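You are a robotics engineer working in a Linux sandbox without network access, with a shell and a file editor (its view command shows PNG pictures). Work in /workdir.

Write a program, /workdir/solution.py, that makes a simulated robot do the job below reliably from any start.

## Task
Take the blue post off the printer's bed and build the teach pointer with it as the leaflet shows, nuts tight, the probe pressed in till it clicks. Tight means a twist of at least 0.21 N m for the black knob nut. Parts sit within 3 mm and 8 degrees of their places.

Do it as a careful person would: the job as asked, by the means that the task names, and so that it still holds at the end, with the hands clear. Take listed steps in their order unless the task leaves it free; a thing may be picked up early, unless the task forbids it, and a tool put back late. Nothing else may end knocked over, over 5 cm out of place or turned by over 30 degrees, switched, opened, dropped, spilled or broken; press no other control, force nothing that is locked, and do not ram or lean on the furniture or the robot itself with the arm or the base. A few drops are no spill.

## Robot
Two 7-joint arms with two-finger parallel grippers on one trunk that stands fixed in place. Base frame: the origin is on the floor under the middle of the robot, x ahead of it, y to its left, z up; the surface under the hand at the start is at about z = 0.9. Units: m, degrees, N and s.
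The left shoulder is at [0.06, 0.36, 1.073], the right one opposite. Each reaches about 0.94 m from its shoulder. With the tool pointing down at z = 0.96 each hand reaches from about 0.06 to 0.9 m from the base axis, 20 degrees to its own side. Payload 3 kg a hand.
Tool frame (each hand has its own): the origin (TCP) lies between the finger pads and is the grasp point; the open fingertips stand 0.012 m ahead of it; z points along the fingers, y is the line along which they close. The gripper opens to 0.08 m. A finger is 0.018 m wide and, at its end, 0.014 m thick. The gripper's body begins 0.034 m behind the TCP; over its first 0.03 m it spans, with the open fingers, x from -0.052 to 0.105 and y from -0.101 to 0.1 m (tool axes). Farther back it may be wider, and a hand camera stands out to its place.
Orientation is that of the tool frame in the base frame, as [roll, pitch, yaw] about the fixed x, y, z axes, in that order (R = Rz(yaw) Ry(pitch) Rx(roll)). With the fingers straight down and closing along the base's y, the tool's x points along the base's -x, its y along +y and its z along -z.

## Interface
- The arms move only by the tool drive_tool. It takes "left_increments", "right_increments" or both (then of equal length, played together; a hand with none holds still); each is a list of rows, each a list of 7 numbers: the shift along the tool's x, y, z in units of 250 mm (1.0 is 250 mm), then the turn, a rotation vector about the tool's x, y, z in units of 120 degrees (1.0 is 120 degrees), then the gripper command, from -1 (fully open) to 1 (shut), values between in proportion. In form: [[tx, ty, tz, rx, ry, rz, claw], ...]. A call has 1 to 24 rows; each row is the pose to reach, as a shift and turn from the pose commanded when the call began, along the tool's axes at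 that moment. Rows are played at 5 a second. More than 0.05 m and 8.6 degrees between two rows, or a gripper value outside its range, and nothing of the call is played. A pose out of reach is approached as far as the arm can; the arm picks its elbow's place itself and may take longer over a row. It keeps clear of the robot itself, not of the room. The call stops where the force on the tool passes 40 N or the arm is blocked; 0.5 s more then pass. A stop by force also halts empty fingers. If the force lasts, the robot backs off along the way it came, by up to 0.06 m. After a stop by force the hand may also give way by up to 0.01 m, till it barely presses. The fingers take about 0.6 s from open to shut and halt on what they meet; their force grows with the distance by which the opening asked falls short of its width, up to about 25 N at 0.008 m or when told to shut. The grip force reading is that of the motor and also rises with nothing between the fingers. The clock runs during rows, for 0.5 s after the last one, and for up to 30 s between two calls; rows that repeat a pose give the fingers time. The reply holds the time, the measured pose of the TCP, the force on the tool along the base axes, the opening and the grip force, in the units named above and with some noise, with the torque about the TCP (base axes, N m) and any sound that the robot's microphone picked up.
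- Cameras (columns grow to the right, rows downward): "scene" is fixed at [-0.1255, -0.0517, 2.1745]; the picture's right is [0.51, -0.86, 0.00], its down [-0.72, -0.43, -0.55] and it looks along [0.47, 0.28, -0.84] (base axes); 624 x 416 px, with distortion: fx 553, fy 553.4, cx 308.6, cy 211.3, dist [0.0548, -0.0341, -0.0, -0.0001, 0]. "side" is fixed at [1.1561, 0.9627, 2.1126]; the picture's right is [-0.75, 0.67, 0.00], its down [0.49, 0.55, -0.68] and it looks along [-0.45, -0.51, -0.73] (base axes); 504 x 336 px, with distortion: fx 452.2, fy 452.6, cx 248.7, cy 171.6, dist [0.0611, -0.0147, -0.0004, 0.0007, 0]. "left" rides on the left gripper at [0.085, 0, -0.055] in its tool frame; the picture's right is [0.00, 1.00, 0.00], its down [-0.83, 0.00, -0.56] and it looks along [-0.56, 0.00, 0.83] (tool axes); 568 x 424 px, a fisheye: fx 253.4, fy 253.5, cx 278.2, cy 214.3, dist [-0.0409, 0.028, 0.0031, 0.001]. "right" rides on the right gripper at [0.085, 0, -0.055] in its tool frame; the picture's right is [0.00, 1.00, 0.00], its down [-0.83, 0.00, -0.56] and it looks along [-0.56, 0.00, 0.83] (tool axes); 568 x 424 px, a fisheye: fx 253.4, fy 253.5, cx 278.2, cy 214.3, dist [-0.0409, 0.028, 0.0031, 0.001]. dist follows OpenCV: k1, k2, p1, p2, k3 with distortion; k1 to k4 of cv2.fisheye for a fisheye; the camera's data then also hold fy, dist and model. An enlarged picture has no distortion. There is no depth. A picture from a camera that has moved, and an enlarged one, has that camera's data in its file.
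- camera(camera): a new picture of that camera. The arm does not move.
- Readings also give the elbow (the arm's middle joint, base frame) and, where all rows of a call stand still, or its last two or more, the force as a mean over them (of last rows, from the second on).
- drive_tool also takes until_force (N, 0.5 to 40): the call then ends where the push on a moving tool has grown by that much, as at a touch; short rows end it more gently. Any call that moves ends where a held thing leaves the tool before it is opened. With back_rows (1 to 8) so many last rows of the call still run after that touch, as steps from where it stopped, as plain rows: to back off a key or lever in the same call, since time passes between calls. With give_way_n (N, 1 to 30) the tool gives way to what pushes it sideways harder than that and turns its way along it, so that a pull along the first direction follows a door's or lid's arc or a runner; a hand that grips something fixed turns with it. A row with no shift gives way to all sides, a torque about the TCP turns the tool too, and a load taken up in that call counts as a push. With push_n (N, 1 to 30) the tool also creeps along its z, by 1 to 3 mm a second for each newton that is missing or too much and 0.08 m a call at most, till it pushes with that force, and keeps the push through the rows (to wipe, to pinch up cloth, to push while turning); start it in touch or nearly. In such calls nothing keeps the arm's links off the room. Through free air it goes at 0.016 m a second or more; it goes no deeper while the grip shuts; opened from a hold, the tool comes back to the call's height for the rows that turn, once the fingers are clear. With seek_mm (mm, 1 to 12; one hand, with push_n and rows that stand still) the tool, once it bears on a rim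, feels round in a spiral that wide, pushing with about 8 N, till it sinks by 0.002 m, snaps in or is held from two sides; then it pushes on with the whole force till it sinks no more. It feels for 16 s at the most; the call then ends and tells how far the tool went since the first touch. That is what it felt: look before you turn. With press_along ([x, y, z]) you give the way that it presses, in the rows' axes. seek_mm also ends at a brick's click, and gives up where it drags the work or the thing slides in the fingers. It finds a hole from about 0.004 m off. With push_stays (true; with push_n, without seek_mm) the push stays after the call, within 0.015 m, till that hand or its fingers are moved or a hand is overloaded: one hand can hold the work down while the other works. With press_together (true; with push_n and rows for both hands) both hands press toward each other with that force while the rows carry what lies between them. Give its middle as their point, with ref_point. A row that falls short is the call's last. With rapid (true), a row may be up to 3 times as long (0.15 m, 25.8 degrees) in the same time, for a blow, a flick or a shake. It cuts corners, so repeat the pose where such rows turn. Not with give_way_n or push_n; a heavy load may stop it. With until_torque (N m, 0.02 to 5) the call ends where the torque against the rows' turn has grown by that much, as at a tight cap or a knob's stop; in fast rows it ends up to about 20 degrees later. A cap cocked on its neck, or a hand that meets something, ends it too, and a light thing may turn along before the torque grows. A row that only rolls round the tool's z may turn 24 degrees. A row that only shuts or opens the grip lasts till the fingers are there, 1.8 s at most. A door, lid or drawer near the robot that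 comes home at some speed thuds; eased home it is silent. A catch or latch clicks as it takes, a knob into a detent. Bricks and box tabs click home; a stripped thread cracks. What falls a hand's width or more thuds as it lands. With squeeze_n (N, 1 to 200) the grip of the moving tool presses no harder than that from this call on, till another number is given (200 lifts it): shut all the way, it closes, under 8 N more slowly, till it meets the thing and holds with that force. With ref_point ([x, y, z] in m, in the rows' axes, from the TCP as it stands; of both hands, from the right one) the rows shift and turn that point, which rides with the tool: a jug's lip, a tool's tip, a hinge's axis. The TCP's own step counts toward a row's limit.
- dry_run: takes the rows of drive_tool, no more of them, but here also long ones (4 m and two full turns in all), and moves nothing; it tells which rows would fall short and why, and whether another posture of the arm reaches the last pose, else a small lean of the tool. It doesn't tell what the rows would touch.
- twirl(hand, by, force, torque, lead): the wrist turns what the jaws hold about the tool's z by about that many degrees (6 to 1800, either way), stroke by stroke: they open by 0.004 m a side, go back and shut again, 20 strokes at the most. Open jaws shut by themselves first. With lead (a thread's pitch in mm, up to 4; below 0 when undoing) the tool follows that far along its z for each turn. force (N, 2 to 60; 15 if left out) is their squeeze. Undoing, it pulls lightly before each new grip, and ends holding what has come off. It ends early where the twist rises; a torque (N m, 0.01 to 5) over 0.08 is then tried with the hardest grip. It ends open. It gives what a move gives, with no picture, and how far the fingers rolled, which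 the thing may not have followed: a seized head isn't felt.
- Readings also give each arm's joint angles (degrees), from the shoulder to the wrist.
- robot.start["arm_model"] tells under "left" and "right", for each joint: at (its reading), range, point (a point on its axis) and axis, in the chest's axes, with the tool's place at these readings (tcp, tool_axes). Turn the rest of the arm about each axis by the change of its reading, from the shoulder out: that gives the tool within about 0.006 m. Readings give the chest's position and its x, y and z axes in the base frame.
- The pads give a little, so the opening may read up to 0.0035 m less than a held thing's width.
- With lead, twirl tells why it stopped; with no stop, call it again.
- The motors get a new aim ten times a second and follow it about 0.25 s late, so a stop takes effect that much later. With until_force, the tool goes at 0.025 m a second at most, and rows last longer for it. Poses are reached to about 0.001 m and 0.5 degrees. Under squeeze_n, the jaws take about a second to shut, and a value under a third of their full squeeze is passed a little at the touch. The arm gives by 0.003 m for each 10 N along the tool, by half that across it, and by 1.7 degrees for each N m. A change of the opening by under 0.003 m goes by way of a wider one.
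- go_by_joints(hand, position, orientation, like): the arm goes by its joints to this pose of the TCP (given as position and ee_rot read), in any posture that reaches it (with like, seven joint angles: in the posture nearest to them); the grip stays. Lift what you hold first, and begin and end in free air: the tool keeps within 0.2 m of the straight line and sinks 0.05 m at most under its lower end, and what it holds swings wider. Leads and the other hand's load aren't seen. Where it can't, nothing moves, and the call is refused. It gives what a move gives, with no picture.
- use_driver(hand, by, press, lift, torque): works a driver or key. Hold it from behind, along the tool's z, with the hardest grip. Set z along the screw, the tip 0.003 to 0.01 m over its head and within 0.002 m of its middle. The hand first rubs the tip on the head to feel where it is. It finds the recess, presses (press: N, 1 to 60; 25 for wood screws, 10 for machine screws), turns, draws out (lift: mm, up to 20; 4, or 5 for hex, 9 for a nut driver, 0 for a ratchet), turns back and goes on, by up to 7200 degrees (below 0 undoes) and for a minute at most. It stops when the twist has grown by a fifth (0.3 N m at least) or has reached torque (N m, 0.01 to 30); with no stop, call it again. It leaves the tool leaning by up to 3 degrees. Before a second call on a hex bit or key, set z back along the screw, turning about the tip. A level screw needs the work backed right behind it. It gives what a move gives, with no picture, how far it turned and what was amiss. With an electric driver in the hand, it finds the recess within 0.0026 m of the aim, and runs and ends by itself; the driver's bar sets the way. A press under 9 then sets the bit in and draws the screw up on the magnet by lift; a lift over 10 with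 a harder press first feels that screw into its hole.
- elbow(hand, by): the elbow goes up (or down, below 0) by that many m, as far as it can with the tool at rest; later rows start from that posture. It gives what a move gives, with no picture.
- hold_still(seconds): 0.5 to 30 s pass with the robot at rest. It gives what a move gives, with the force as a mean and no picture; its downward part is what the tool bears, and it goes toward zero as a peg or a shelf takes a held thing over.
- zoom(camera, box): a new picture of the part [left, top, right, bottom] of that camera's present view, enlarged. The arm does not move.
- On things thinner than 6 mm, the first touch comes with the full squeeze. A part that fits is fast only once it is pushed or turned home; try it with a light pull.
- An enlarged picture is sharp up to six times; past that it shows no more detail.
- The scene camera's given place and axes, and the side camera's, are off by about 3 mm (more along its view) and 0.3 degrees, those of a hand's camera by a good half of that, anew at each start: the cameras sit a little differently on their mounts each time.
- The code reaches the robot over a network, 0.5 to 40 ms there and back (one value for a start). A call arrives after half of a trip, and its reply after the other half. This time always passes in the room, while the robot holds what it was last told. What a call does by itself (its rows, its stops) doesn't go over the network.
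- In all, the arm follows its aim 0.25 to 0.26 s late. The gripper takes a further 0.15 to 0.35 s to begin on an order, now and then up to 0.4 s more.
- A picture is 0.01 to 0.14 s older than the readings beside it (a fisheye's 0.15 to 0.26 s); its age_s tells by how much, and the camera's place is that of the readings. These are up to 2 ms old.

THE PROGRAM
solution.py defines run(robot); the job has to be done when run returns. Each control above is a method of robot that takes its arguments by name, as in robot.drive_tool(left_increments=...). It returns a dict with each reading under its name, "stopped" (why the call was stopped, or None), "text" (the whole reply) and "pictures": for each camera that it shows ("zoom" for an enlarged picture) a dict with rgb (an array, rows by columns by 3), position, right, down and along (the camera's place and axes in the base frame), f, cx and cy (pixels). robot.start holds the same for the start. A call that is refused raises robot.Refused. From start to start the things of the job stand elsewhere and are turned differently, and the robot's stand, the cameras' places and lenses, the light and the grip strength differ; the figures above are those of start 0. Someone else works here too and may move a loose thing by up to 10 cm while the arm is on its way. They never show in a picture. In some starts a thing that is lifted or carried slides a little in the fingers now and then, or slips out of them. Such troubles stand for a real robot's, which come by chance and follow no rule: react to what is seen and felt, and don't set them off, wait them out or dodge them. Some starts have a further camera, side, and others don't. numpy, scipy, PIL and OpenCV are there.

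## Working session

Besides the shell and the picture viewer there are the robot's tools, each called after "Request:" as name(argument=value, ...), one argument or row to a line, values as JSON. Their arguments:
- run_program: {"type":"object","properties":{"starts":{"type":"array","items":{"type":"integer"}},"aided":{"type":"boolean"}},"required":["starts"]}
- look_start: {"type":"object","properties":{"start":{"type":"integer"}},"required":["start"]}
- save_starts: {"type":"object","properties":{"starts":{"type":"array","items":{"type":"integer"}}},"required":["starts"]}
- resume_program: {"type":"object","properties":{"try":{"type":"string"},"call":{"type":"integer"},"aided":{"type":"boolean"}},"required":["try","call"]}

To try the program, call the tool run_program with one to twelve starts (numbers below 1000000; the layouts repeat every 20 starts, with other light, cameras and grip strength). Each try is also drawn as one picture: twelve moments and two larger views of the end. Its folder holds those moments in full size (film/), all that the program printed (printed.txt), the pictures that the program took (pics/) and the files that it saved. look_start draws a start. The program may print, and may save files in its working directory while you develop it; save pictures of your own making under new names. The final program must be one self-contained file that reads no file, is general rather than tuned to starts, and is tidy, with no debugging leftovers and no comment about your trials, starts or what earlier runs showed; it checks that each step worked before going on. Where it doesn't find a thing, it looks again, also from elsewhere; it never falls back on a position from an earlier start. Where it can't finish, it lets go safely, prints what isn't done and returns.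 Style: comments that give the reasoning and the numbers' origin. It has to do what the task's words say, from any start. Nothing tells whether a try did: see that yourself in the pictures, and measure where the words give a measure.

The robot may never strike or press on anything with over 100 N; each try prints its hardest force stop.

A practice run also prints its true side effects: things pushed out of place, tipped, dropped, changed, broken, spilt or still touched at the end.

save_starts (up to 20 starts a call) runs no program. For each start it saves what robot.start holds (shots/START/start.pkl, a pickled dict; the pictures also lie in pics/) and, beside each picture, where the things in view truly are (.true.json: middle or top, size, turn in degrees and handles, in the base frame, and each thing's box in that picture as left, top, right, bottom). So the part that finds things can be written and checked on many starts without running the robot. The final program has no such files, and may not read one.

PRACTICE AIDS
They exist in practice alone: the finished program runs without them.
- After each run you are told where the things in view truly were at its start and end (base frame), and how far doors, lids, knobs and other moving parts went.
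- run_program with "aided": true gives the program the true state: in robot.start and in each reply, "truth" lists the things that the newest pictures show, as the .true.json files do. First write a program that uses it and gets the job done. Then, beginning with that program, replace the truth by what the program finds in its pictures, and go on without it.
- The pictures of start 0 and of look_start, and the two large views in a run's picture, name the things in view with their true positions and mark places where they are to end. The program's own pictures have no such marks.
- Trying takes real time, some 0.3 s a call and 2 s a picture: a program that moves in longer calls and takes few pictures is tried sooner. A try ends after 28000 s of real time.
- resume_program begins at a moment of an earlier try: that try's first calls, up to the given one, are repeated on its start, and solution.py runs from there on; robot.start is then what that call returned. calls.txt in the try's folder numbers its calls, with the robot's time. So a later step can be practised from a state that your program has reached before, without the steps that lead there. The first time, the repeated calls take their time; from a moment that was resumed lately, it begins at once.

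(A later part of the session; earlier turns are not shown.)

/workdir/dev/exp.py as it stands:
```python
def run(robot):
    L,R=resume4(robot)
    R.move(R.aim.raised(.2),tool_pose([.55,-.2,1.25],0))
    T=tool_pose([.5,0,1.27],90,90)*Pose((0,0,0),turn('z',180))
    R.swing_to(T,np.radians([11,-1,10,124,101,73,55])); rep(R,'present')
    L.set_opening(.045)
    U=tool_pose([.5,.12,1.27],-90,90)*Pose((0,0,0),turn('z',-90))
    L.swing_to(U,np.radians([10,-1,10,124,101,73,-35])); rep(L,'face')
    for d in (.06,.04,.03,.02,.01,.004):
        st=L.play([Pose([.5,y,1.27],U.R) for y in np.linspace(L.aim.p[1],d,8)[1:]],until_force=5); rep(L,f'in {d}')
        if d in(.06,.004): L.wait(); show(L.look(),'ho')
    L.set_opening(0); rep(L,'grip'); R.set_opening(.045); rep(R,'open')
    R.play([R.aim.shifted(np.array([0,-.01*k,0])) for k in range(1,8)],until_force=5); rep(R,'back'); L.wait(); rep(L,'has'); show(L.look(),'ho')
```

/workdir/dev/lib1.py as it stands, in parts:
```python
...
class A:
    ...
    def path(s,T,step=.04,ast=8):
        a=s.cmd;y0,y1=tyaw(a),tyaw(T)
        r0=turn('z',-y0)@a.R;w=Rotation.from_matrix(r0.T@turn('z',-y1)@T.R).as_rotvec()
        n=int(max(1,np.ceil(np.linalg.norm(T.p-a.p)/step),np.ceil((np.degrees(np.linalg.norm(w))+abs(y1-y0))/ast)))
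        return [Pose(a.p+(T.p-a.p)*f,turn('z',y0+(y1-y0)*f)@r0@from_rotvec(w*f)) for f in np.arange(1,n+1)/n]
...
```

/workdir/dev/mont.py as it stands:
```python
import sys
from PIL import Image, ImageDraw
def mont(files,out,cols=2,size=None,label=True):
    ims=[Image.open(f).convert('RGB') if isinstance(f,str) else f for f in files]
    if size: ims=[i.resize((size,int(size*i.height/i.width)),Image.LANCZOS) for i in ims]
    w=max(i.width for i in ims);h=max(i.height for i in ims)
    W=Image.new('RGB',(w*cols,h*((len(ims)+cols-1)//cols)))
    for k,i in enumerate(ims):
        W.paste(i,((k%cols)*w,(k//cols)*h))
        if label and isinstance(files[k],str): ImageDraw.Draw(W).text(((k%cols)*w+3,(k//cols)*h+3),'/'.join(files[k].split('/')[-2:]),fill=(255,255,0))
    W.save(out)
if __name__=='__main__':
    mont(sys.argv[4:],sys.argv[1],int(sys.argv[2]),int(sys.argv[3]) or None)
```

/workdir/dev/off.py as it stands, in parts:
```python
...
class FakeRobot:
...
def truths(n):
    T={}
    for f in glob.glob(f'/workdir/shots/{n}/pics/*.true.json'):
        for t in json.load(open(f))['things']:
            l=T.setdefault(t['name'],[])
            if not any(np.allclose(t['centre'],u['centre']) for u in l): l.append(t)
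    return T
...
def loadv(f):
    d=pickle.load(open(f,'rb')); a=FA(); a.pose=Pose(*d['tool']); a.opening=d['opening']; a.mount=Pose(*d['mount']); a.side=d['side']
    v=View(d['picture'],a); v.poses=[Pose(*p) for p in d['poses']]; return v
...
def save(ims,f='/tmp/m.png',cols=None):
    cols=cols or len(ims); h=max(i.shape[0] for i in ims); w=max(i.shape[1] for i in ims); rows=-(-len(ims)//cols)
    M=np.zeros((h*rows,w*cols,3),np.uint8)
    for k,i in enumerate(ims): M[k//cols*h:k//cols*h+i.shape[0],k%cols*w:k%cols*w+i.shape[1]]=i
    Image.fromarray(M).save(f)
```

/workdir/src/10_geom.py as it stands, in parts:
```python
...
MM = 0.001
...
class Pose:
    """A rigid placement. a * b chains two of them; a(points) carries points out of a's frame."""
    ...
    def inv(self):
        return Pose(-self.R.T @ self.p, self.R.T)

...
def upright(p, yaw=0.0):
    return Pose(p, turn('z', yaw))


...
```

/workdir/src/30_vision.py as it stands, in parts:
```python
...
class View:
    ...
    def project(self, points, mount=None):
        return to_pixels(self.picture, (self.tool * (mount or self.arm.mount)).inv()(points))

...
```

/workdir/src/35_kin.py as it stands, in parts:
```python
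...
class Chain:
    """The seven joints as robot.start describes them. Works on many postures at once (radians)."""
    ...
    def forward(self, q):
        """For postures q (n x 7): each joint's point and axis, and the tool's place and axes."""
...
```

Request:
resume_program(
  try="026_start4",
  call=561,
  aided=true,
)

```text
start 4: the program ran to its end; ended at 800 s after 22 calls; force stops 0; side effects: tp guard is still touched; picture: runs/027_start4/film.png
truly, at the start (base frame, m): blue printed part middle [0.848, 0.067, 1.058], turned 113.0 degrees; pin adapter middle [0.5, 0.22, 0.915], turned -70.0 degrees; clamp yoke middle [0.585, 0.19, 0.919], turned -90.0 degrees; grip collar middle [0.614, -0.286, 0.926], turned 23.0 degrees; nose cap middle [0.665, 0.231, 0.919], turned -56.0 degrees; tip guard middle [0.661, -0.086, 0.923], turned -178.0 degrees; black knob nut middle [0.535, -0.142, 0.913], turned 68.0 degrees; black knob nut middle [0.649, 0.03, 0.911], turned 139.0 degrees; steel probe middle [0.58, -0.175, 0.93], turned -90.0 degrees; print key middle [0.795, -0.212, 1.061], slid to -0.0 (shut 0.0, open 0.003); stop key middle [0.796, -0.249, 1.061], slid to -0.0 (shut 0.0, open 0.003); pointer leaflet middle [0.539, 0.561, 1.033], turned -93.0 degrees; heat key middle [0.795, -0.212, 1.03], slid to -0.0 (shut 0.0, open 0.003); printed gear middle [0.7, 0.4, 0.908], turned -90.0 degrees; feed key middle [0.796, -0.249, 1.03], slid to -0.0 (shut 0.0, open 0.003); printed test cube middle [0.735, 0.31, 0.91], turned 21.0 degrees
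truly, at the end (base frame, m): blue printed part middle [0.553, 0.026, 1.011], turned 149.0 degrees; pin adapter middle [0.552, 0.026, 0.941], turned -91.0 degrees; clamp yoke middle [0.552, 0.026, 0.977], turned -91.0 degrees; grip collar middle [0.553, 0.026, 1.008], turned 23.0 degrees; nose cap middle [0.552, 0.026, 1.075], turned -53.0 degrees; tip guard middle [0.5, 0.005, 1.271], turned 0.0 degrees; black knob nut middle [0.551, -0.032, 0.992], turned 15.0 degrees; black knob nut middle [0.65, 0.031, 0.911], turned 136.0 degrees; steel probe middle [0.552, 0.026, 1.111], turned -90.0 degrees; flange stand middle [0.552, 0.026, 0.946], turned -91.0 degrees; pointer kit tray middle [0.541, 0.031, 0.907], turned -90.0 degrees; print key middle [0.795, -0.212, 1.061], slid to -0.0 (shut 0.0, open 0.003); stop key middle [0.796, -0.249, 1.061], slid to -0.0 (shut 0.0, open 0.003); heat key middle [0.795, -0.212, 1.03], slid to -0.0 (shut 0.0, open 0.003); head cable chain middle [0.899, 0.104, 1.22], slid to 0.0 (shut 0.0, open 0.055); feed key middle [0.796, -0.249, 1.03], slid to -0.0 (shut 0.0, open 0.003)
truly, parts that move: print key slides from 0 (shut) to 3 (open) mm: -0 at the start, -0 to -0 on the way, -0 at the end; stop key slides from 0 (shut) to 3 (open) mm: -0 at the start, -0 to -0 on the way, -0 at the end; heat key slides from 0 (shut) to 3 (open) mm: -0 at the start, -0 to -0 on the way, -0 at the end; feed key slides from 0 (shut) to 3 (open) mm: -0 at the start, -0 to -0 on the way, -0 at the end; print bed slides from 0 (shut) to 170 (open) mm: 170 at the start, 170 to 170 on the way, 170 at the end; head cable chain slides from 0 (shut) to 55 (open) mm: 0 at the start, 0 to 0 on the way, 0 at the end; bed key slides from 0 (shut) to 3 (open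) mm: -0 at the start, -0 to -0 on the way, -0 at the end; printer power switch turns from -14 (shut) to 14 (open) degrees: 14 at the start, 14 to 14 on the way, 14 at the end
r present t=774.0 [ 500.2   -0.1 1270.3] F [ 1.2 -0.6  0.4] T [-0.06, -0.01, 0.04] w 0.0193 22.1 [ 18 -13   4 128 101  70  63] 
l face t=778.3 [ 500.6  120.2 1270.1] F [1.  0.6 0.1] T [-0.02, -0.01, -0.01] w 0.0444 0.0 [  9 -18  -3 134  92  84 -26] 
l in 0.06 t=781.2 [ 501.1   61.2 1269.4] F [-0.5 -0.1 -0.5] T [0.0, 0.0, -0.01] w 0.0444 0.1 [ 12 -16   2 132  97  78 -26] 
l in 0.04 t=784.4 [ 500.6   40.2 1269.7] F [ 0.1 -0.1 -0.6] T [-0.01, 0.0, -0.01] w 0.0444 0.1 [ 13 -15   4 131  98  75 -26] 
l in 0.03 t=786.3 [ 500.3   30.9 1270.6] F [0.1 0.3 0.3] T [-0.01, 0.0, -0.02] w 0.0444 0.1 [ 14 -15   4 130  99  74 -26] 
l in 0.02 t=788.2 [ 500.7   20.3 1270.4] F [-0.9  0.   0. ] T [0.04, 0.02, -0.03] w 0.0444 0.0 [ 14 -14   5 130 100  73 -27] 
l in 0.01 t=790.2 [ 500.    10.3 1270.6] F [ 0.  -0.5 -0.4] T [0.0, 0.04, 0.0] w 0.0444 0.0 [ 15 -14   6 129 100  72 -27] 
l in 0.004 t=792.1 [ 499.6    5.  1270.9] F [ 1.1  0.4 -0.2] T [-0.04, 0.05, 0.03] w 0.0444 0.0 [ 15 -13   6 129 101  71 -27] 
l grip t=794.7 [ 499.7    5.1 1270.7] F [-0.3  0.4  0.6] T [0.02, -0.01, -0.02] w 0.0197 22.0 [ 15 -13   6 129 101  71 -27] 
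r open t=796.0 [ 500.1    0.  1270.4] F [-1.1  0.2  0.3] T [0.0, -0.02, -0.01] w 0.0449 0.0 [ 18 -13   4 128 101  70  63] 
r back t=799.3 [ 499.1  -69.6 1270.5] F [ 0.1 -0.3  0.2] T [0.03, -0.01, 0.03] w 0.0449 0.0 [ 15 -17  -2 132  96  78  64] 
l has t=800.4 [ 499.7    5.1 1270.9] F [-0.9  0.5  0.5] T [0.01, -0.01, 0.02] w 0.0197 22.1 [ 15 -13   6 129 101  71 -27]
```

```bash
cd /workdir; ls pics | head -30; ls runs/002_start4 runs/003_start4 | head -70; cat shots/4/pics/000_left.json; cat > /tmp/t.py <<'E'
import sys; sys.path.insert(0,'dev')
from off import *
for n in range(20):
    T=truths(n); r=FakeRobot(n)
    s=np.array(T['flange stand'][0]['centre'])
    f=lambda k:' '.join('(%d,%d%s)'%(*((np.array(t['centre'])-s)[:2]*1000).round(),' t%d'%t['tilt'] if t.get('tilt',0)>2 else '') for t in T.get(k,[]))
    print(n,s[:2],'L',np.round(r.start['left_position'],2),'R',np.round(r.start['right_position'],2),'leaf',f('pointer leaflet'),[t['yaw'] for t in T.get('pointer leaflet',[])],'bed',f('print bed'),'post',f('blue printed part'),'ad',f('pin adapter'),'col',f('grip collar'),'cap',f('nose cap'),'gu',f('tip guard'),'nut',f('black knob nut'))
names={}
for n in range(20):
    T=truths(n); s=np.array(T['flange stand'][0]['centre'])
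    for k,l in T.items():
        for t in l: names.setdefault(k,[]).append([*((np.array(t['centre'])-s)[:2]*1000),t.get('foot_top_z',[0,0])[1]*1000,*np.array(t.get('size',[0,0,0]))*1000])
for k,v in names.items():
    v=np.array(v); print(k,len(v),v[:,:3].min(0).round(),v[:,:3].max(0).round(),np.median(v[:,3:],0))
E
python /tmp/t.py
```

```text
runs/002_start4:
ad.pkl
ad.png
calls.txt
cap.pkl
cap.png
film
film.png
fix.pkl
fix.png
leaf.pkl
leaf.png
leaf0.pkl
leaf0.png
leaf1.pkl
leaf1.png
leaf2.pkl
leaf2.png
leaf3.pkl
leaf3.png
leafz.pkl
leafz.png
mat.pkl
mat.png
pics
printed.txt
solution.py
yoke.pkl
yoke.png

runs/003_start4:
calls.txt
collar.pkl
collar.png
collar2.pkl
collar2.png
collar2_full.pkl
collar2_full.png
collar3.pkl
collar3.png
collar3_full.pkl
collar3_full.png
collar_full.pkl
collar_full.png
film
film.png
guard.pkl
guard.png
guard3.pkl
guard3.png
guard3_full.pkl
guard3_full.png
guard_full.pkl
guard_full.png
leaf.pkl
leaf.png
leaf0.pkl
leaf0.png
leaf1.pkl
leaf1.png
leaf2.pkl
leaf2.png
leaf3.pkl
leaf3.png
leaf4.pkl
leaf4.png
leaf5.pkl
leaf5.png
leaf6.pkl
leaf6.png
{"position": [0.4766, 0.3188, 1.2924], "right": [0.0008, 1.0, -0.0017], "down": [0.8267, 0.0003, 0.5627], "along": [0.5627, -0.0018, -0.8267], "f": 253.4, "cx": 278.2, "cy": 214.3, "fy": 253.5, "dist": [-0.0409, 0.028, 0.0031, 0.001], "model": "fisheye", "age_s": 0.245}Traceback (most recent call last):
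  File "/tmp/t.py", line 5, in <module>
    s=np.array(T['flange stand'][0]['centre'])
               ~^^^^^^^^^^^^^^^^
KeyError: 'flange stand'
```

```bash
cd /workdir; sed -i "s/s=np.array(T\['flange stand'\]\[0\]\['centre'\])/s=S(T)/" /tmp/t.py; sed -i "2a def S(T): return np.array(T['flange stand'][0]['centre']) if 'flange stand' in T else np.array(T['pointer kit tray'][0]['centre'])+[.01,0,0] if 'pointer kit tray' in T else np.array(T['clamp yoke'][0]['centre'])-[.035,.16,0]" /tmp/t.py; python /tmp/t.py; ls runs/003_start4/*.png | tr '\n' ' '
```

```text
0 [0.35 0.13] L [0.54 0.33 1.29] R [ 0.54 -0.07  1.25] leaf  [] bed  post (369,38) ad (-50,190) col (51,-145) cap (-36,110) gu (-87,-91) nut (73,-276) (-129,126 t49)
1 [ 0.35 -0.02] L [0.55 0.17 1.21] R [ 0.69 -0.36  1.21] leaf  [] bed  post (367,28) ad (-50,190) col (54,-124) cap (-55,110) gu (-73,-141) nut (-96,-232) (68,-325)
2 [ 0.4  -0.07] L [0.47 0.11 1.29] R [ 0.56 -0.29  1.25] leaf  [] bed  post (385,19) ad (-50,190) col (-36,-149) cap (-55,110) gu (107,-195) nut (114,-114) (104,-65)
3 [0.35 0.08] L [0.58 0.35 1.27] R [ 0.47 -0.13  1.28] leaf  [] bed  post (348,41) ad (-50,213) col (29,-293) cap (-43,119) gu (58,-172) nut (-128,-125 t51) (-78,2)
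4 [0.55 0.03] L [0.56 0.32 1.24] R [ 0.55 -0.18  1.3 ] leaf (-11,531) [-93.0] bed  post (298,37) ad (-50,190) col (64,-316) cap (115,201) gu (111,-116) nut (-15,-172) (99,0 t12)
5 [ 0.5  -0.02] L [0.58 0.19 1.25] R [ 0.58 -0.33  1.29] leaf  [] bed  post (322,12) ad (-76,203) col (30,-135) cap (-75,123) gu (-95,-9) nut (54,-315) (112,-146)
6 [0.45 0.03] L [0.52 0.34 1.26] R [ 0.55 -0.16  1.21] leaf  [] bed  post (383,34) ad (-63,211) col (-30,-117) cap (120,39) gu (72,-270) nut (-79,52) (-34,-317)
7 [0.35 0.08] L [0.39 0.28 1.28] R [ 0.69 -0.36  1.17] leaf  [] bed  post (346,7) ad (-50,190) col (16,-122) cap (115,84) gu (111,-82) nut (-89,-1) (76,-15)
8 [0.55 0.03] L [0.6  0.27 1.28] R [ 0.45 -0.18  1.3 ] leaf (0,517) [-90.0] bed  post (316,-20) ad (-50,190) col (-6,-151) cap (-55,110) gu (-80,-49) nut (115,-238) (58,-293)
9 [ 0.35 -0.02] L [0.51 0.17 1.25] R [ 0.69 -0.36  1.17] leaf  [] bed  post (346,7) ad (-31,-132) col (59,-134) cap (114,222) gu (74,-271) nut (-48,-273 t9) (57,-330)
10 [0.4  0.03] L [0.54 0.19 1.31] R [ 0.48 -0.21  1.28] leaf  [] bed  post (320,18) ad (-50,190) col (3,-320) cap (-55,110) gu (-136,-158) nut (108,-159) (-8,-172)
11 [ 0.4  -0.02] L [0.54 0.15 1.22] R [ 0.48 -0.24  1.29] leaf  [] bed  post (301,51) ad (-72,193) col (21,-151) cap (-56,288) gu (105,-76) nut (58,-322) (-23,-343)
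12 [0.35 0.03] L [0.54 0.32 1.28] R [ 0.57 -0.2   1.26] leaf  [] bed  post (338,57) ad (-70,199) col (-51,-346) cap (-55,110) gu (72,-243) nut (76,34) (-128,-117 t49)
13 [ 0.5  -0.02] L [0.62 0.15 1.23] R [ 0.46 -0.25  1.25] leaf  [] bed  post (308,-33) ad (-69,226) col (-25,-296) cap (120,28) gu (76,-164) nut (67,-118) (-94,-166)
14 [0.45 0.03] L [0.51 0.15 1.28] R [ 0.54 -0.3   1.2 ] leaf  [] bed  post (349,-17) ad (-63,212) col (30,-135) cap (-81,59) gu (-78,-43) nut (-22,-228) (-120,-202 t11)
15 [0.35 0.13] L [0.5  0.35 1.27] R [ 0.48 -0.07  1.29] leaf  [] bed  post (312,-25) ad (-57,198) col (22,-151) cap (-55,110) gu (-89,-219) nut (3,-282) (-94,-76)
16 [0.35 0.08] L [0.56 0.38 1.24] R [ 0.57 -0.36  1.24] leaf  [] bed  post (346,7) ad (-60,224) col (-54,-327) cap (-69,140) gu (107,-107) nut (95,-268 t12) (-98,-224)
17 [ 0.35 -0.02] L [0.48 0.09 1.21] R [ 0.57 -0.36  1.21] leaf  [] bed  post (309,-11) ad (-73,225) col (-20,-128) cap (-85,82) gu (107,-217) nut (-3,-244) (49,-274)
18 [0.55 0.03] L [0.5  0.23 1.28] R [ 0.54 -0.2   1.21] leaf  [] bed  post (318,-28) ad (-50,190) col (-4,-126) cap (-83,10) gu (70,-327) nut (106,-254) (-94,-203)
19 [0.55 0.03] L [0.63 0.26 1.22] R [ 0.59 -0.19  1.31] leaf  [] bed  post (312,-37) ad (-50,190) col (30,-135) cap (-55,110) gu (-83,4) nut (-127,71 t49) (27,-275)
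blue printed part 20 [ 298.  -37. 1127.] [ 385.   57. 1127.] [ 63.  63. 138.]
pin adapter 20 [ -76. -132.  926.] [-31. 226. 926.] [58. 58. 22.]
clamp yoke 20 [ 35. 160. 924.] [ 35. 160. 924.] [139.  57.  10.]
grip collar 20 [ -54. -346.  952.] [  64. -117.  956.] [54. 53. 52.]
nose cap 20 [-85.  10. 939.] [120. 288. 943.] [41. 40. 39.]
tip guard 20 [-136. -327.  946.] [111.   4. 950.] [20. 20. 46.]
black knob nut 40 [-129. -343.  919.] [115. 126. 932.] [28. 27. 19.]
steel probe 20 [  30. -205.  956.] [  30. -205.  956.] [13. 13. 52.]
print key 20 [ 236. -263.    0.] [ 272. -237.    0.] [0. 0. 0.]
stop key 19 [ 235. -300.    0.] [ 273. -273.    0.] [0. 0. 0.]
head cable chain 13 [346.  53.   0.] [375.  79.   0.] [0. 0. 0.]
heat key 19 [ 236. -263.    0.] [ 272. -237.    0.] [0. 0. 0.]
feed key 17 [ 235. -300.    0.] [ 273. -273.    0.] [0. 0. 0.]
bed key 12 [ 236. -263.    0.] [ 272. -237.    0.] [0. 0. 0.]
home key 13 [ 235. -300.    0.] [ 273. -273.    0.] [0. 0. 0.]
filament printer 2 [ 402.  -29. 1462.] [ 405.  -28. 1462.] [548. 298. 562.]
printer power switch 3 [ 252. -254.    0.] [ 266. -237.    0.] [0. 0. 0.]
laptop lid 3 [327. 431.   0.] [327. 431.   0.] [0. 0. 0.]
pointer leaflet 2 [ -11.  517. 1165.] [   0.  531. 1165.] [420. 193. 265.]
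printed gear 3 [150. 370. 916.] [150. 370. 916.] [48. 48. 16.]
printed test cube 4 [185. 280. 920.] [185. 280. 920.] [20. 20. 20.]
bench scale tare button 1 [ 299. -485.    0.] [ 299. -485.    0.] [0. 0. 0.]
bench scale 1 [ 385. -430.  918.] [ 385. -430.  918.] [170. 220.  18.]
hex key 4 [150. 110. 905.] [150. 110. 905.] [95. 36.  5.]
printer gantry 2 [401.  -3.   0.] [408.  -0.   0.] [0. 0. 0.]
loaded blue spool 1 [ 405. -102. 1511.] [ 405. -102. 1511.] [160. 160.  55.]
pliers 1 [ 173. -120.  917.] [ 173. -120.  917.] [173.  40.  16.]
runs/003_start4/collar.png runs/003_start4/collar2.png runs/003_start4/collar2_full.png runs/003_start4/collar3.png runs/003_start4/collar3_full.png runs/003_start4/collar_full.png runs/003_start4/film.png runs/003_start4/guard.png runs/003_start4/guard3.png runs/003_start4/guard3_full.png runs/003_start4/guard_full.png runs/003_start4/leaf.png runs/003_start4/leaf0.png runs/003_start4/leaf1.png runs/003_start4/leaf2.png runs/003_start4/leaf3.png runs/003_start4/leaf4.png runs/003_start4/leaf5.png runs/003_start4/leaf6.png runs/003_start4/leaf7.png runs/003_start4/leaf8.png runs/003_start4/nut.png runs/003_start4/nut3.png runs/003_start4/nut3_full.png runs/003_start4/nut_full.png runs/003_start4/post1.png runs/003_start4/post1_full.png runs/003_start4/post1a.png runs/003_start4/post1a_full.png runs/003_start4/post1b.png runs/003_start4/post1b_full.png runs/003_start4/post2.png runs/003_start4/post2_full.png runs/003_start4/probe.png runs/003_start4/probe3.png runs/003_start4/probe3_full.png runs/003_start4/probe_full.png 
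```

View /workdir/runs/002_start4/leafz.png

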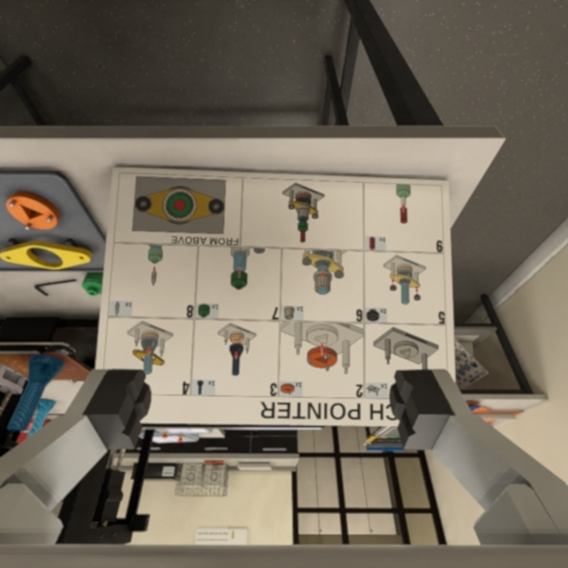

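```bash
cd /workdir; python dev/mont.py /tmp/m.png 3 500 runs/003_start4/post1_full.png runs/003_start4/post1a_full.png runs/003_start4/post1.png runs/003_start4/post2.png shots/0/pics/000_side.png shots/7/pics/000_scene.png; ls runs/007_start4 runs/008_start4 | tr '\n' ' '; grep -n -A22 'def hole_yaw' runs/008_start4/solution.py
```

```text
runs/007_start4: calls.txt film film.png pics printed.txt solution.py v001_front.pkl v001_front.png v002_front.pkl v002_front.png v003_front.pkl v003_front.png v004_front.pkl v004_front.png v005_post.pkl v005_post.png v006_held.pkl v006_held.png  runs/008_start4: calls.txt film film.png pics printed.txt solution.py v001_post.pkl v001_post.png v002_post.pkl v002_post.png v003_held.pkl v003_held.png v004_on.pkl v004_on.png 706:def hole_yaw(views,P):
707-    zs=np.arange(0,360,1.); sc=np.zeros(360)
708-    ring_=ring(5.2,40,(24.9,0))
709-    for v in views:
710-        eye=P.inv()(v.eye)
711-        for k in range(360):
712-            xy=ring_@turn('z',k)[:2,:2].T; r=np.hypot(*xy.T); z=np.interp(r,[15.9,31.9],[51,10.2])
713-            pts=np.c_[xy,z]*MM
714-            vis=(unit(eye-pts)*unit(np.c_[xy/r[:,None]*.93,np.full(40,.365)])).sum(1)>.15
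715-            vis&=v.shows(P(pts))
716-            uv=v.project(P(pts)); t=unit(np.roll(uv,-1,0)-np.roll(uv,1,0)); n=np.c_[-t[:,1],t[:,0]]
717-            g=v.sample(v.image,uv+1.5*n).sum(1)-v.sample(v.image,uv-1.5*n).sum(1)
718-            sc[k]+=(np.abs(g)*vis).sum()
719-    f=sc.reshape(3,120).sum(0); k=f.argmax(); print('hole',k,f[k]/np.median(f)); return k
720-def run(robot):
721-    L,R=resume4(robot)
722-    stand=upright([.55,.03,.904])
723-    held=L.pose.inv()*upright([.85,.064,1.0005],114+90)
724-    L.move(L.aim.shifted([-.06,0,.012]),L.aim.shifted([-.17,0,.03]),pace=.02); rep(L,'out')
725-    spot=upright([.50,.21,.904],114+90-25); T=spot*held.inv()
726-    L.swing_to(T.raised(.12),ik(L,T.raised(.12))); rep(L,'sw'); print(L.miss(T.raised(.12)))
727-    L.move(T.raised(.015),pace=.02); lower(L,held,spot,0,tag='set')
728-    L.set_opening(.06); L.move(L.aim*Pose([0,0,-.04]),L.aim.raised(.13)*Pose([0,0,-.04])); 
```

View /tmp/m.png

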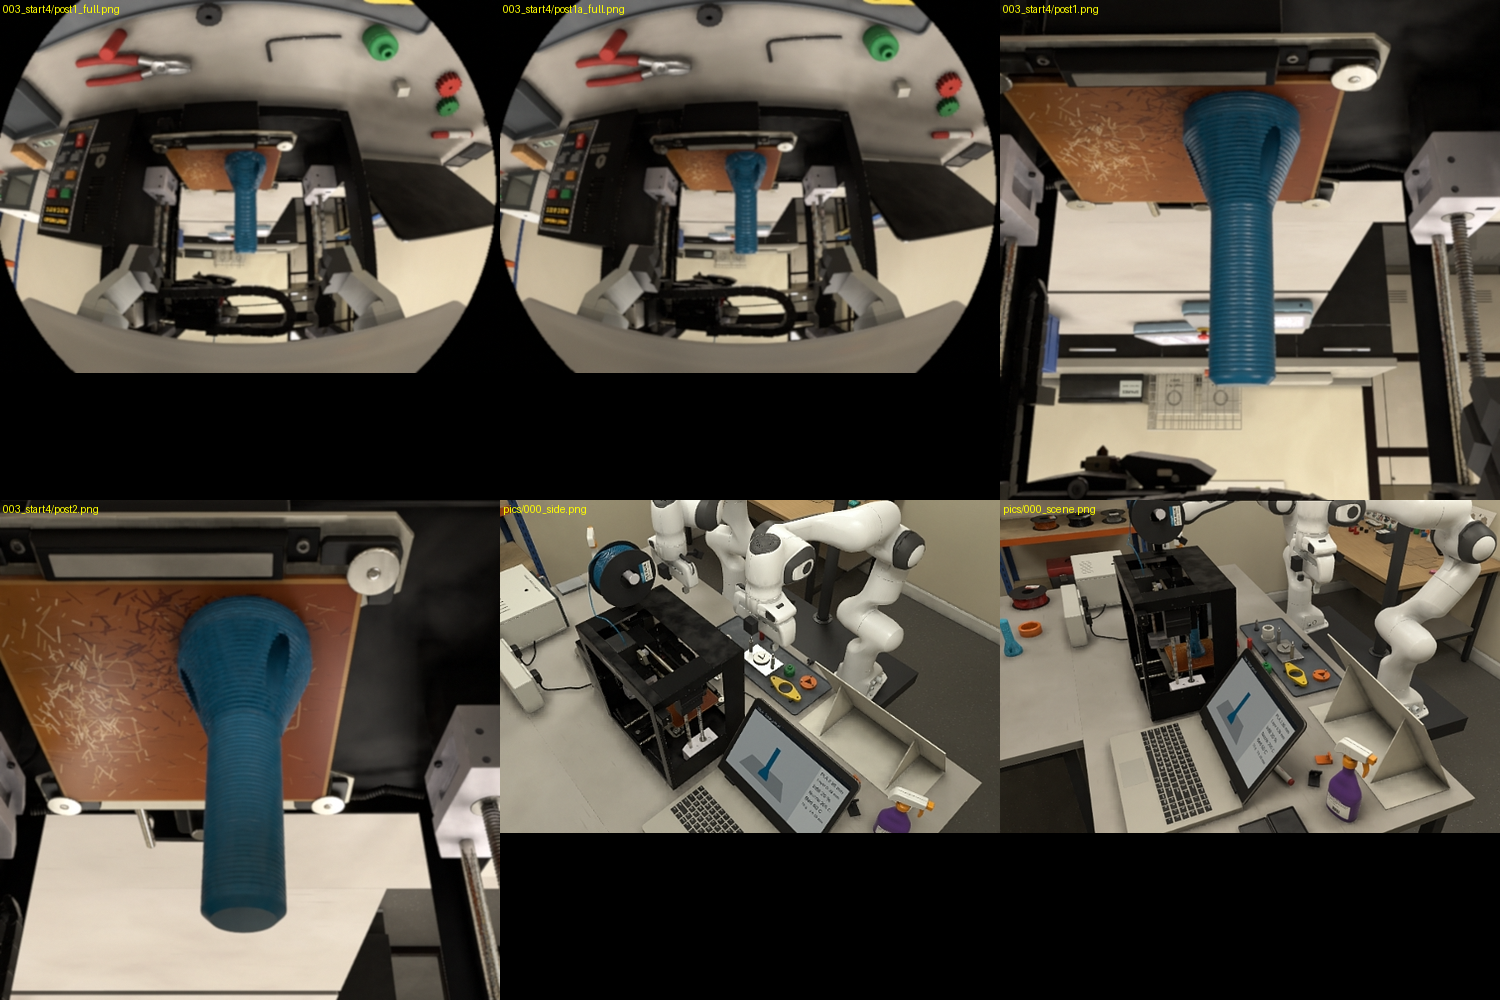

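```bash
cd /workdir; cat >> dev/off.py <<'E'
def boxes(v,bs,O=Pose(),gamma=.5,scale=1):
    im=(255*(v.rgb/255.)**gamma).astype(np.uint8); im=cv2.resize(im,None,fx=scale,fy=scale,interpolation=cv2.INTER_CUBIC)
    cols=[(255,0,255),(0,255,255),(0,255,0),(255,255,0),(255,0,0),(0,90,255)]
    for k,(lo,hi) in enumerate(bs):
        b=np.array([lo,hi])*MM
        for ax in range(3):
            for i in (0,1):
                for j in (0,1):
                    P=np.zeros((60,3)); P[:,ax]=np.linspace(b[0,ax],b[1,ax],60); P[:,(ax+1)%3]=b[i,(ax+1)%3]; P[:,(ax+2)%3]=b[j,(ax+2)%3]
                    ok=(v.tool*v.arm.mount).inv()(O(P))[:,2]>.02
                    for u in (v.project(O(P))[ok]+.5)*scale-.5:
                        if np.abs(u).max()<5000: cv2.circle(im,(int(u[0]*16),int(u[1]*16)),10,cols[k%6],-1,cv2.LINE_AA,4)
    return im
E
cat > /tmp/t.py <<'E'
import sys; sys.path.insert(0,'dev')
from off import *
vs=[loadv(f) for f in sorted(glob.glob('runs/007_start4/v00[1-4]*.pkl'))]
for v in vs: print(v.eye,v.rgb.shape,v.picture.get('model'))
O=upright([.885,.03,.9])
bs=[((-76,-76,88),(76,76,89)),((-82,-303,0),(216,-130,562)),((-82,175,0),(216,245,562)),((5,-100,275),(25,100,340)),((-82,-130,0),(216,175,50))]
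save([boxes(v,bs,O,scale=1.3)[::-1,::-1] for v in vs],cols=2)
E
python /tmp/t.py
```

```text
[0.56 0.07 1.08] (424, 568, 3) fisheye
[ 0.62 -0.    1.09] (424, 568, 3) fisheye
[0.63 0.12 1.12] (424, 568, 3) fisheye
[0.61 0.07 1.22] (424, 568, 3) fisheye
```

View /tmp/m.png

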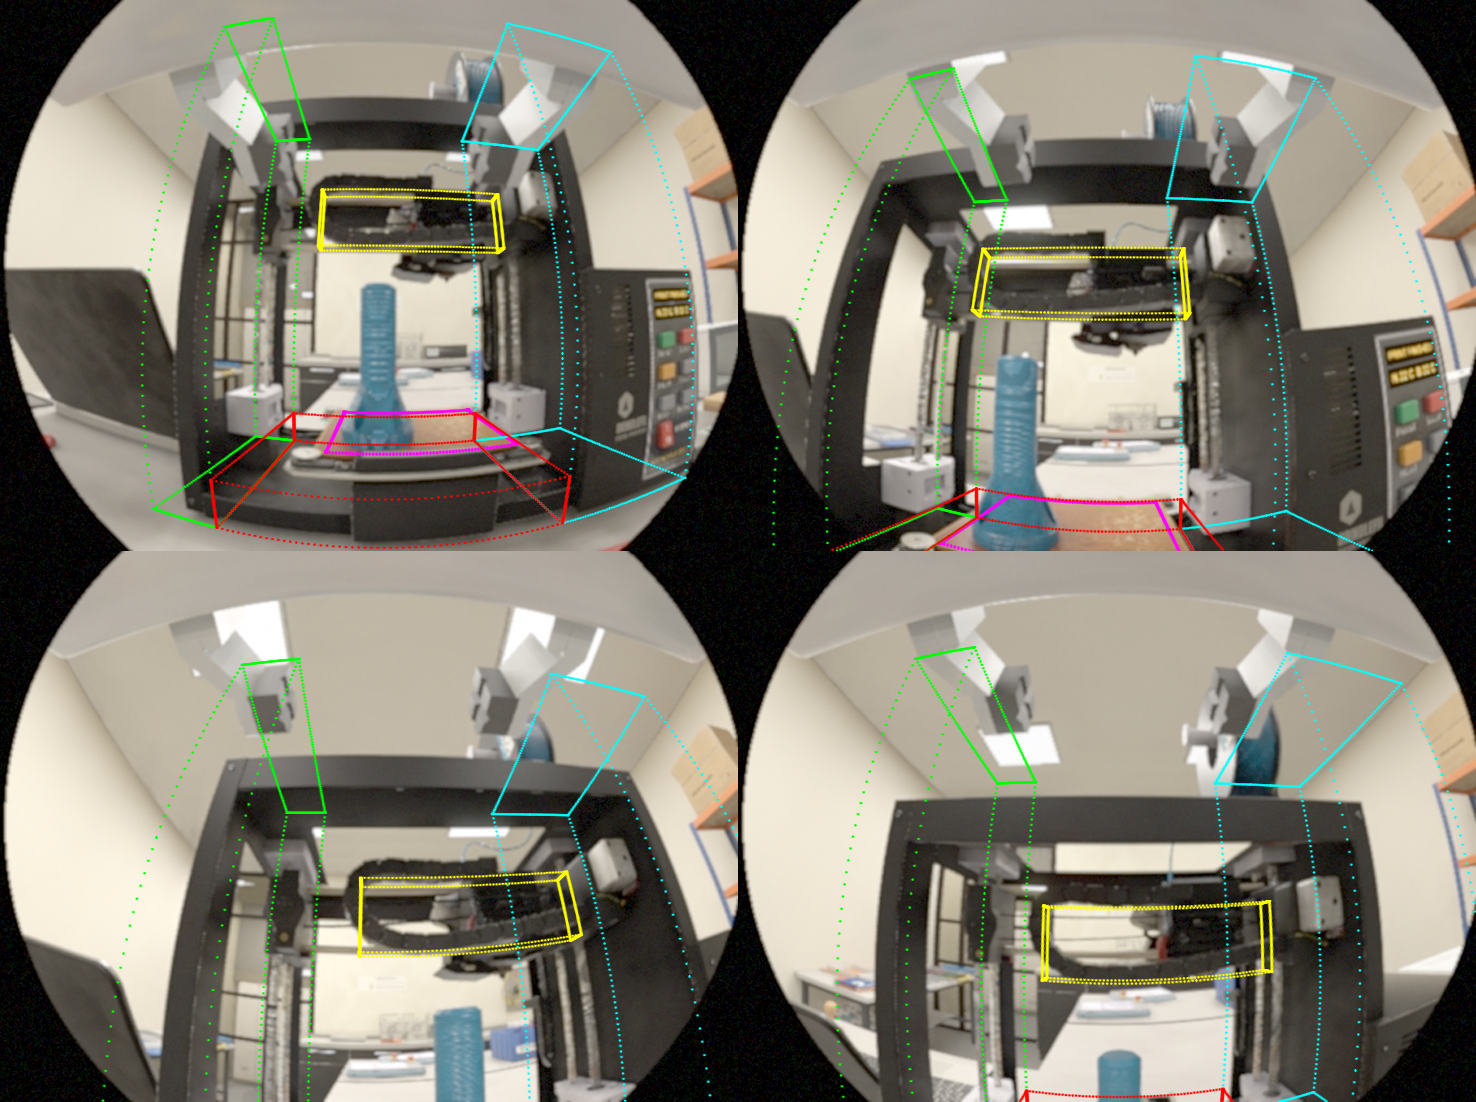

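```bash
cd /workdir; cat > /tmp/t.py <<'E'
import sys; sys.path.insert(0,'dev')
from off import *
r=FakeRobot(0)
for side in ('left','right'):
    C=Chain(r.start,side); q=np.radians([[0,0,0,90,0,90,0.]]); P,A,t,R=C.forward(q); print(side,P[0]*1000,A[0],t*1000,R[0].round(2))
print({tuple(np.round(FakeRobot(n).start[s+'_ee_rot'])) for n in range(20) for s in ('left','right')})
print([np.round(FakeRobot(n).start['chest position'],3).tolist() for n in range(0,20,4)],[np.round(FakeRobot(n).start['left_gripper_width'],3) for n in range(0,20,4)])
print([k for k in r.start])
E
python /tmp/t.py; cat dev/mk.sh; cat dev/mont.py
```

```text
left [[  60.17  359.89 1073.1 ]
 [  60.17  359.89 1073.1 ]
 [  60.22  359.88 1389.13]
 [ 142.62  359.86 1389.13]
 [ 526.64  359.88 1471.59]
 [ 526.64  359.88 1471.59]
 [ 614.72  359.83 1364.59]] [[ 0.  0. -1.]
 [ 0.  1.  0.]
 [-0. -0. -1.]
 [ 0.  1. -0.]
 [-1.  0.  0.]
 [ 0.  1. -0.]
 [-0.  0.  1.]] [[ 614.72  359.83 1264.59]] [[-1.  0.  0.]
 [ 0.  1. -0.]
 [-0. -0. -1.]]
right [[  60.03 -360.11 1073.1 ]
 [  60.03 -360.11 1073.1 ]
 [  60.07 -360.15 1389.1 ]
 [ 142.57 -360.15 1389.07]
 [ 526.56 -360.2  1471.6 ]
 [ 526.56 -360.2  1471.6 ]
 [ 614.54 -360.19 1364.5 ]] [[ 0.  0.  1.]
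 [ 0.  1.  0.]
 [ 0.  0.  1.]
 [ 0.  1.  0.]
 [ 1. -0. -0.]
 [ 0.  1. -0.]
 [-0.  0. -1.]] [[ 614.54 -360.27 1264.5 ]] [[-1.  0. -0.]
 [ 0.  1.  0.]
 [ 0.  0. -1.]]
{(np.float64(-180.0), np.float64(0.0), np.float64(-180.0)), (np.float64(180.0), np.float64(0.0), np.float64(180.0)), (np.float64(180.0), np.float64(0.0), np.float64(-180.0)), (np.float64(-180.0), np.float64(0.0), np.float64(180.0))}
[[0.0, -0.0, 1.073], [0.0, 0.0, 1.073], [-0.0, -0.0, 1.073], [0.0, -0.0, 1.073], [-0.0, -0.0, 1.073]] [np.float64(0.08), np.float64(0.08), np.float64(0.08), np.float64(0.08), np.float64(0.08)]
['stopped', 'text', 'clock', 'left_position', 'left_ee_rot', 'left_wrist_force', 'left_torque', 'left_gripper_width', 'left_grasp_force', 'left_joint angles', 'left_elbow', 'right_position', 'right_ee_rot', 'right_wrist_force', 'right_torque', 'right_gripper_width', 'right_grasp_force', 'right_joint angles', 'right_elbow', 'chest position', 'chest axes', 'pictures', 'arm_model']
#!/bin/bash
cd /workdir; cat src/10_geom.py src/20_parts.py src/30_vision.py src/35_kin.py src/40_arm.py dev/dbg.py dev/exp.py > solution.py; python3 -c "exec(open('solution.py').read())"
import sys
from PIL import Image, ImageDraw
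def mont(files,out,cols=2,size=None,label=True):
    ims=[Image.open(f).convert('RGB') if isinstance(f,str) else f for f in files]
    if size: ims=[i.resize((size,int(size*i.height/i.width)),Image.LANCZOS) for i in ims]
    w=max(i.width for i in ims);h=max(i.height for i in ims)
    W=Image.new('RGB',(w*cols,h*((len(ims)+cols-1)//cols)))
    for k,i in enumerate(ims):
        W.paste(i,((k%cols)*w,(k//cols)*h))
        if label and isinstance(files[k],str): ImageDraw.Draw(W).text(((k%cols)*w+3,(k//cols)*h+3),'/'.join(files[k].split('/')[-2:]),fill=(255,255,0))
    W.save(out)
if __name__=='__main__':
    mont(sys.argv[4:],sys.argv[1],int(sys.argv[2]),int(sys.argv[3]) or None)
```

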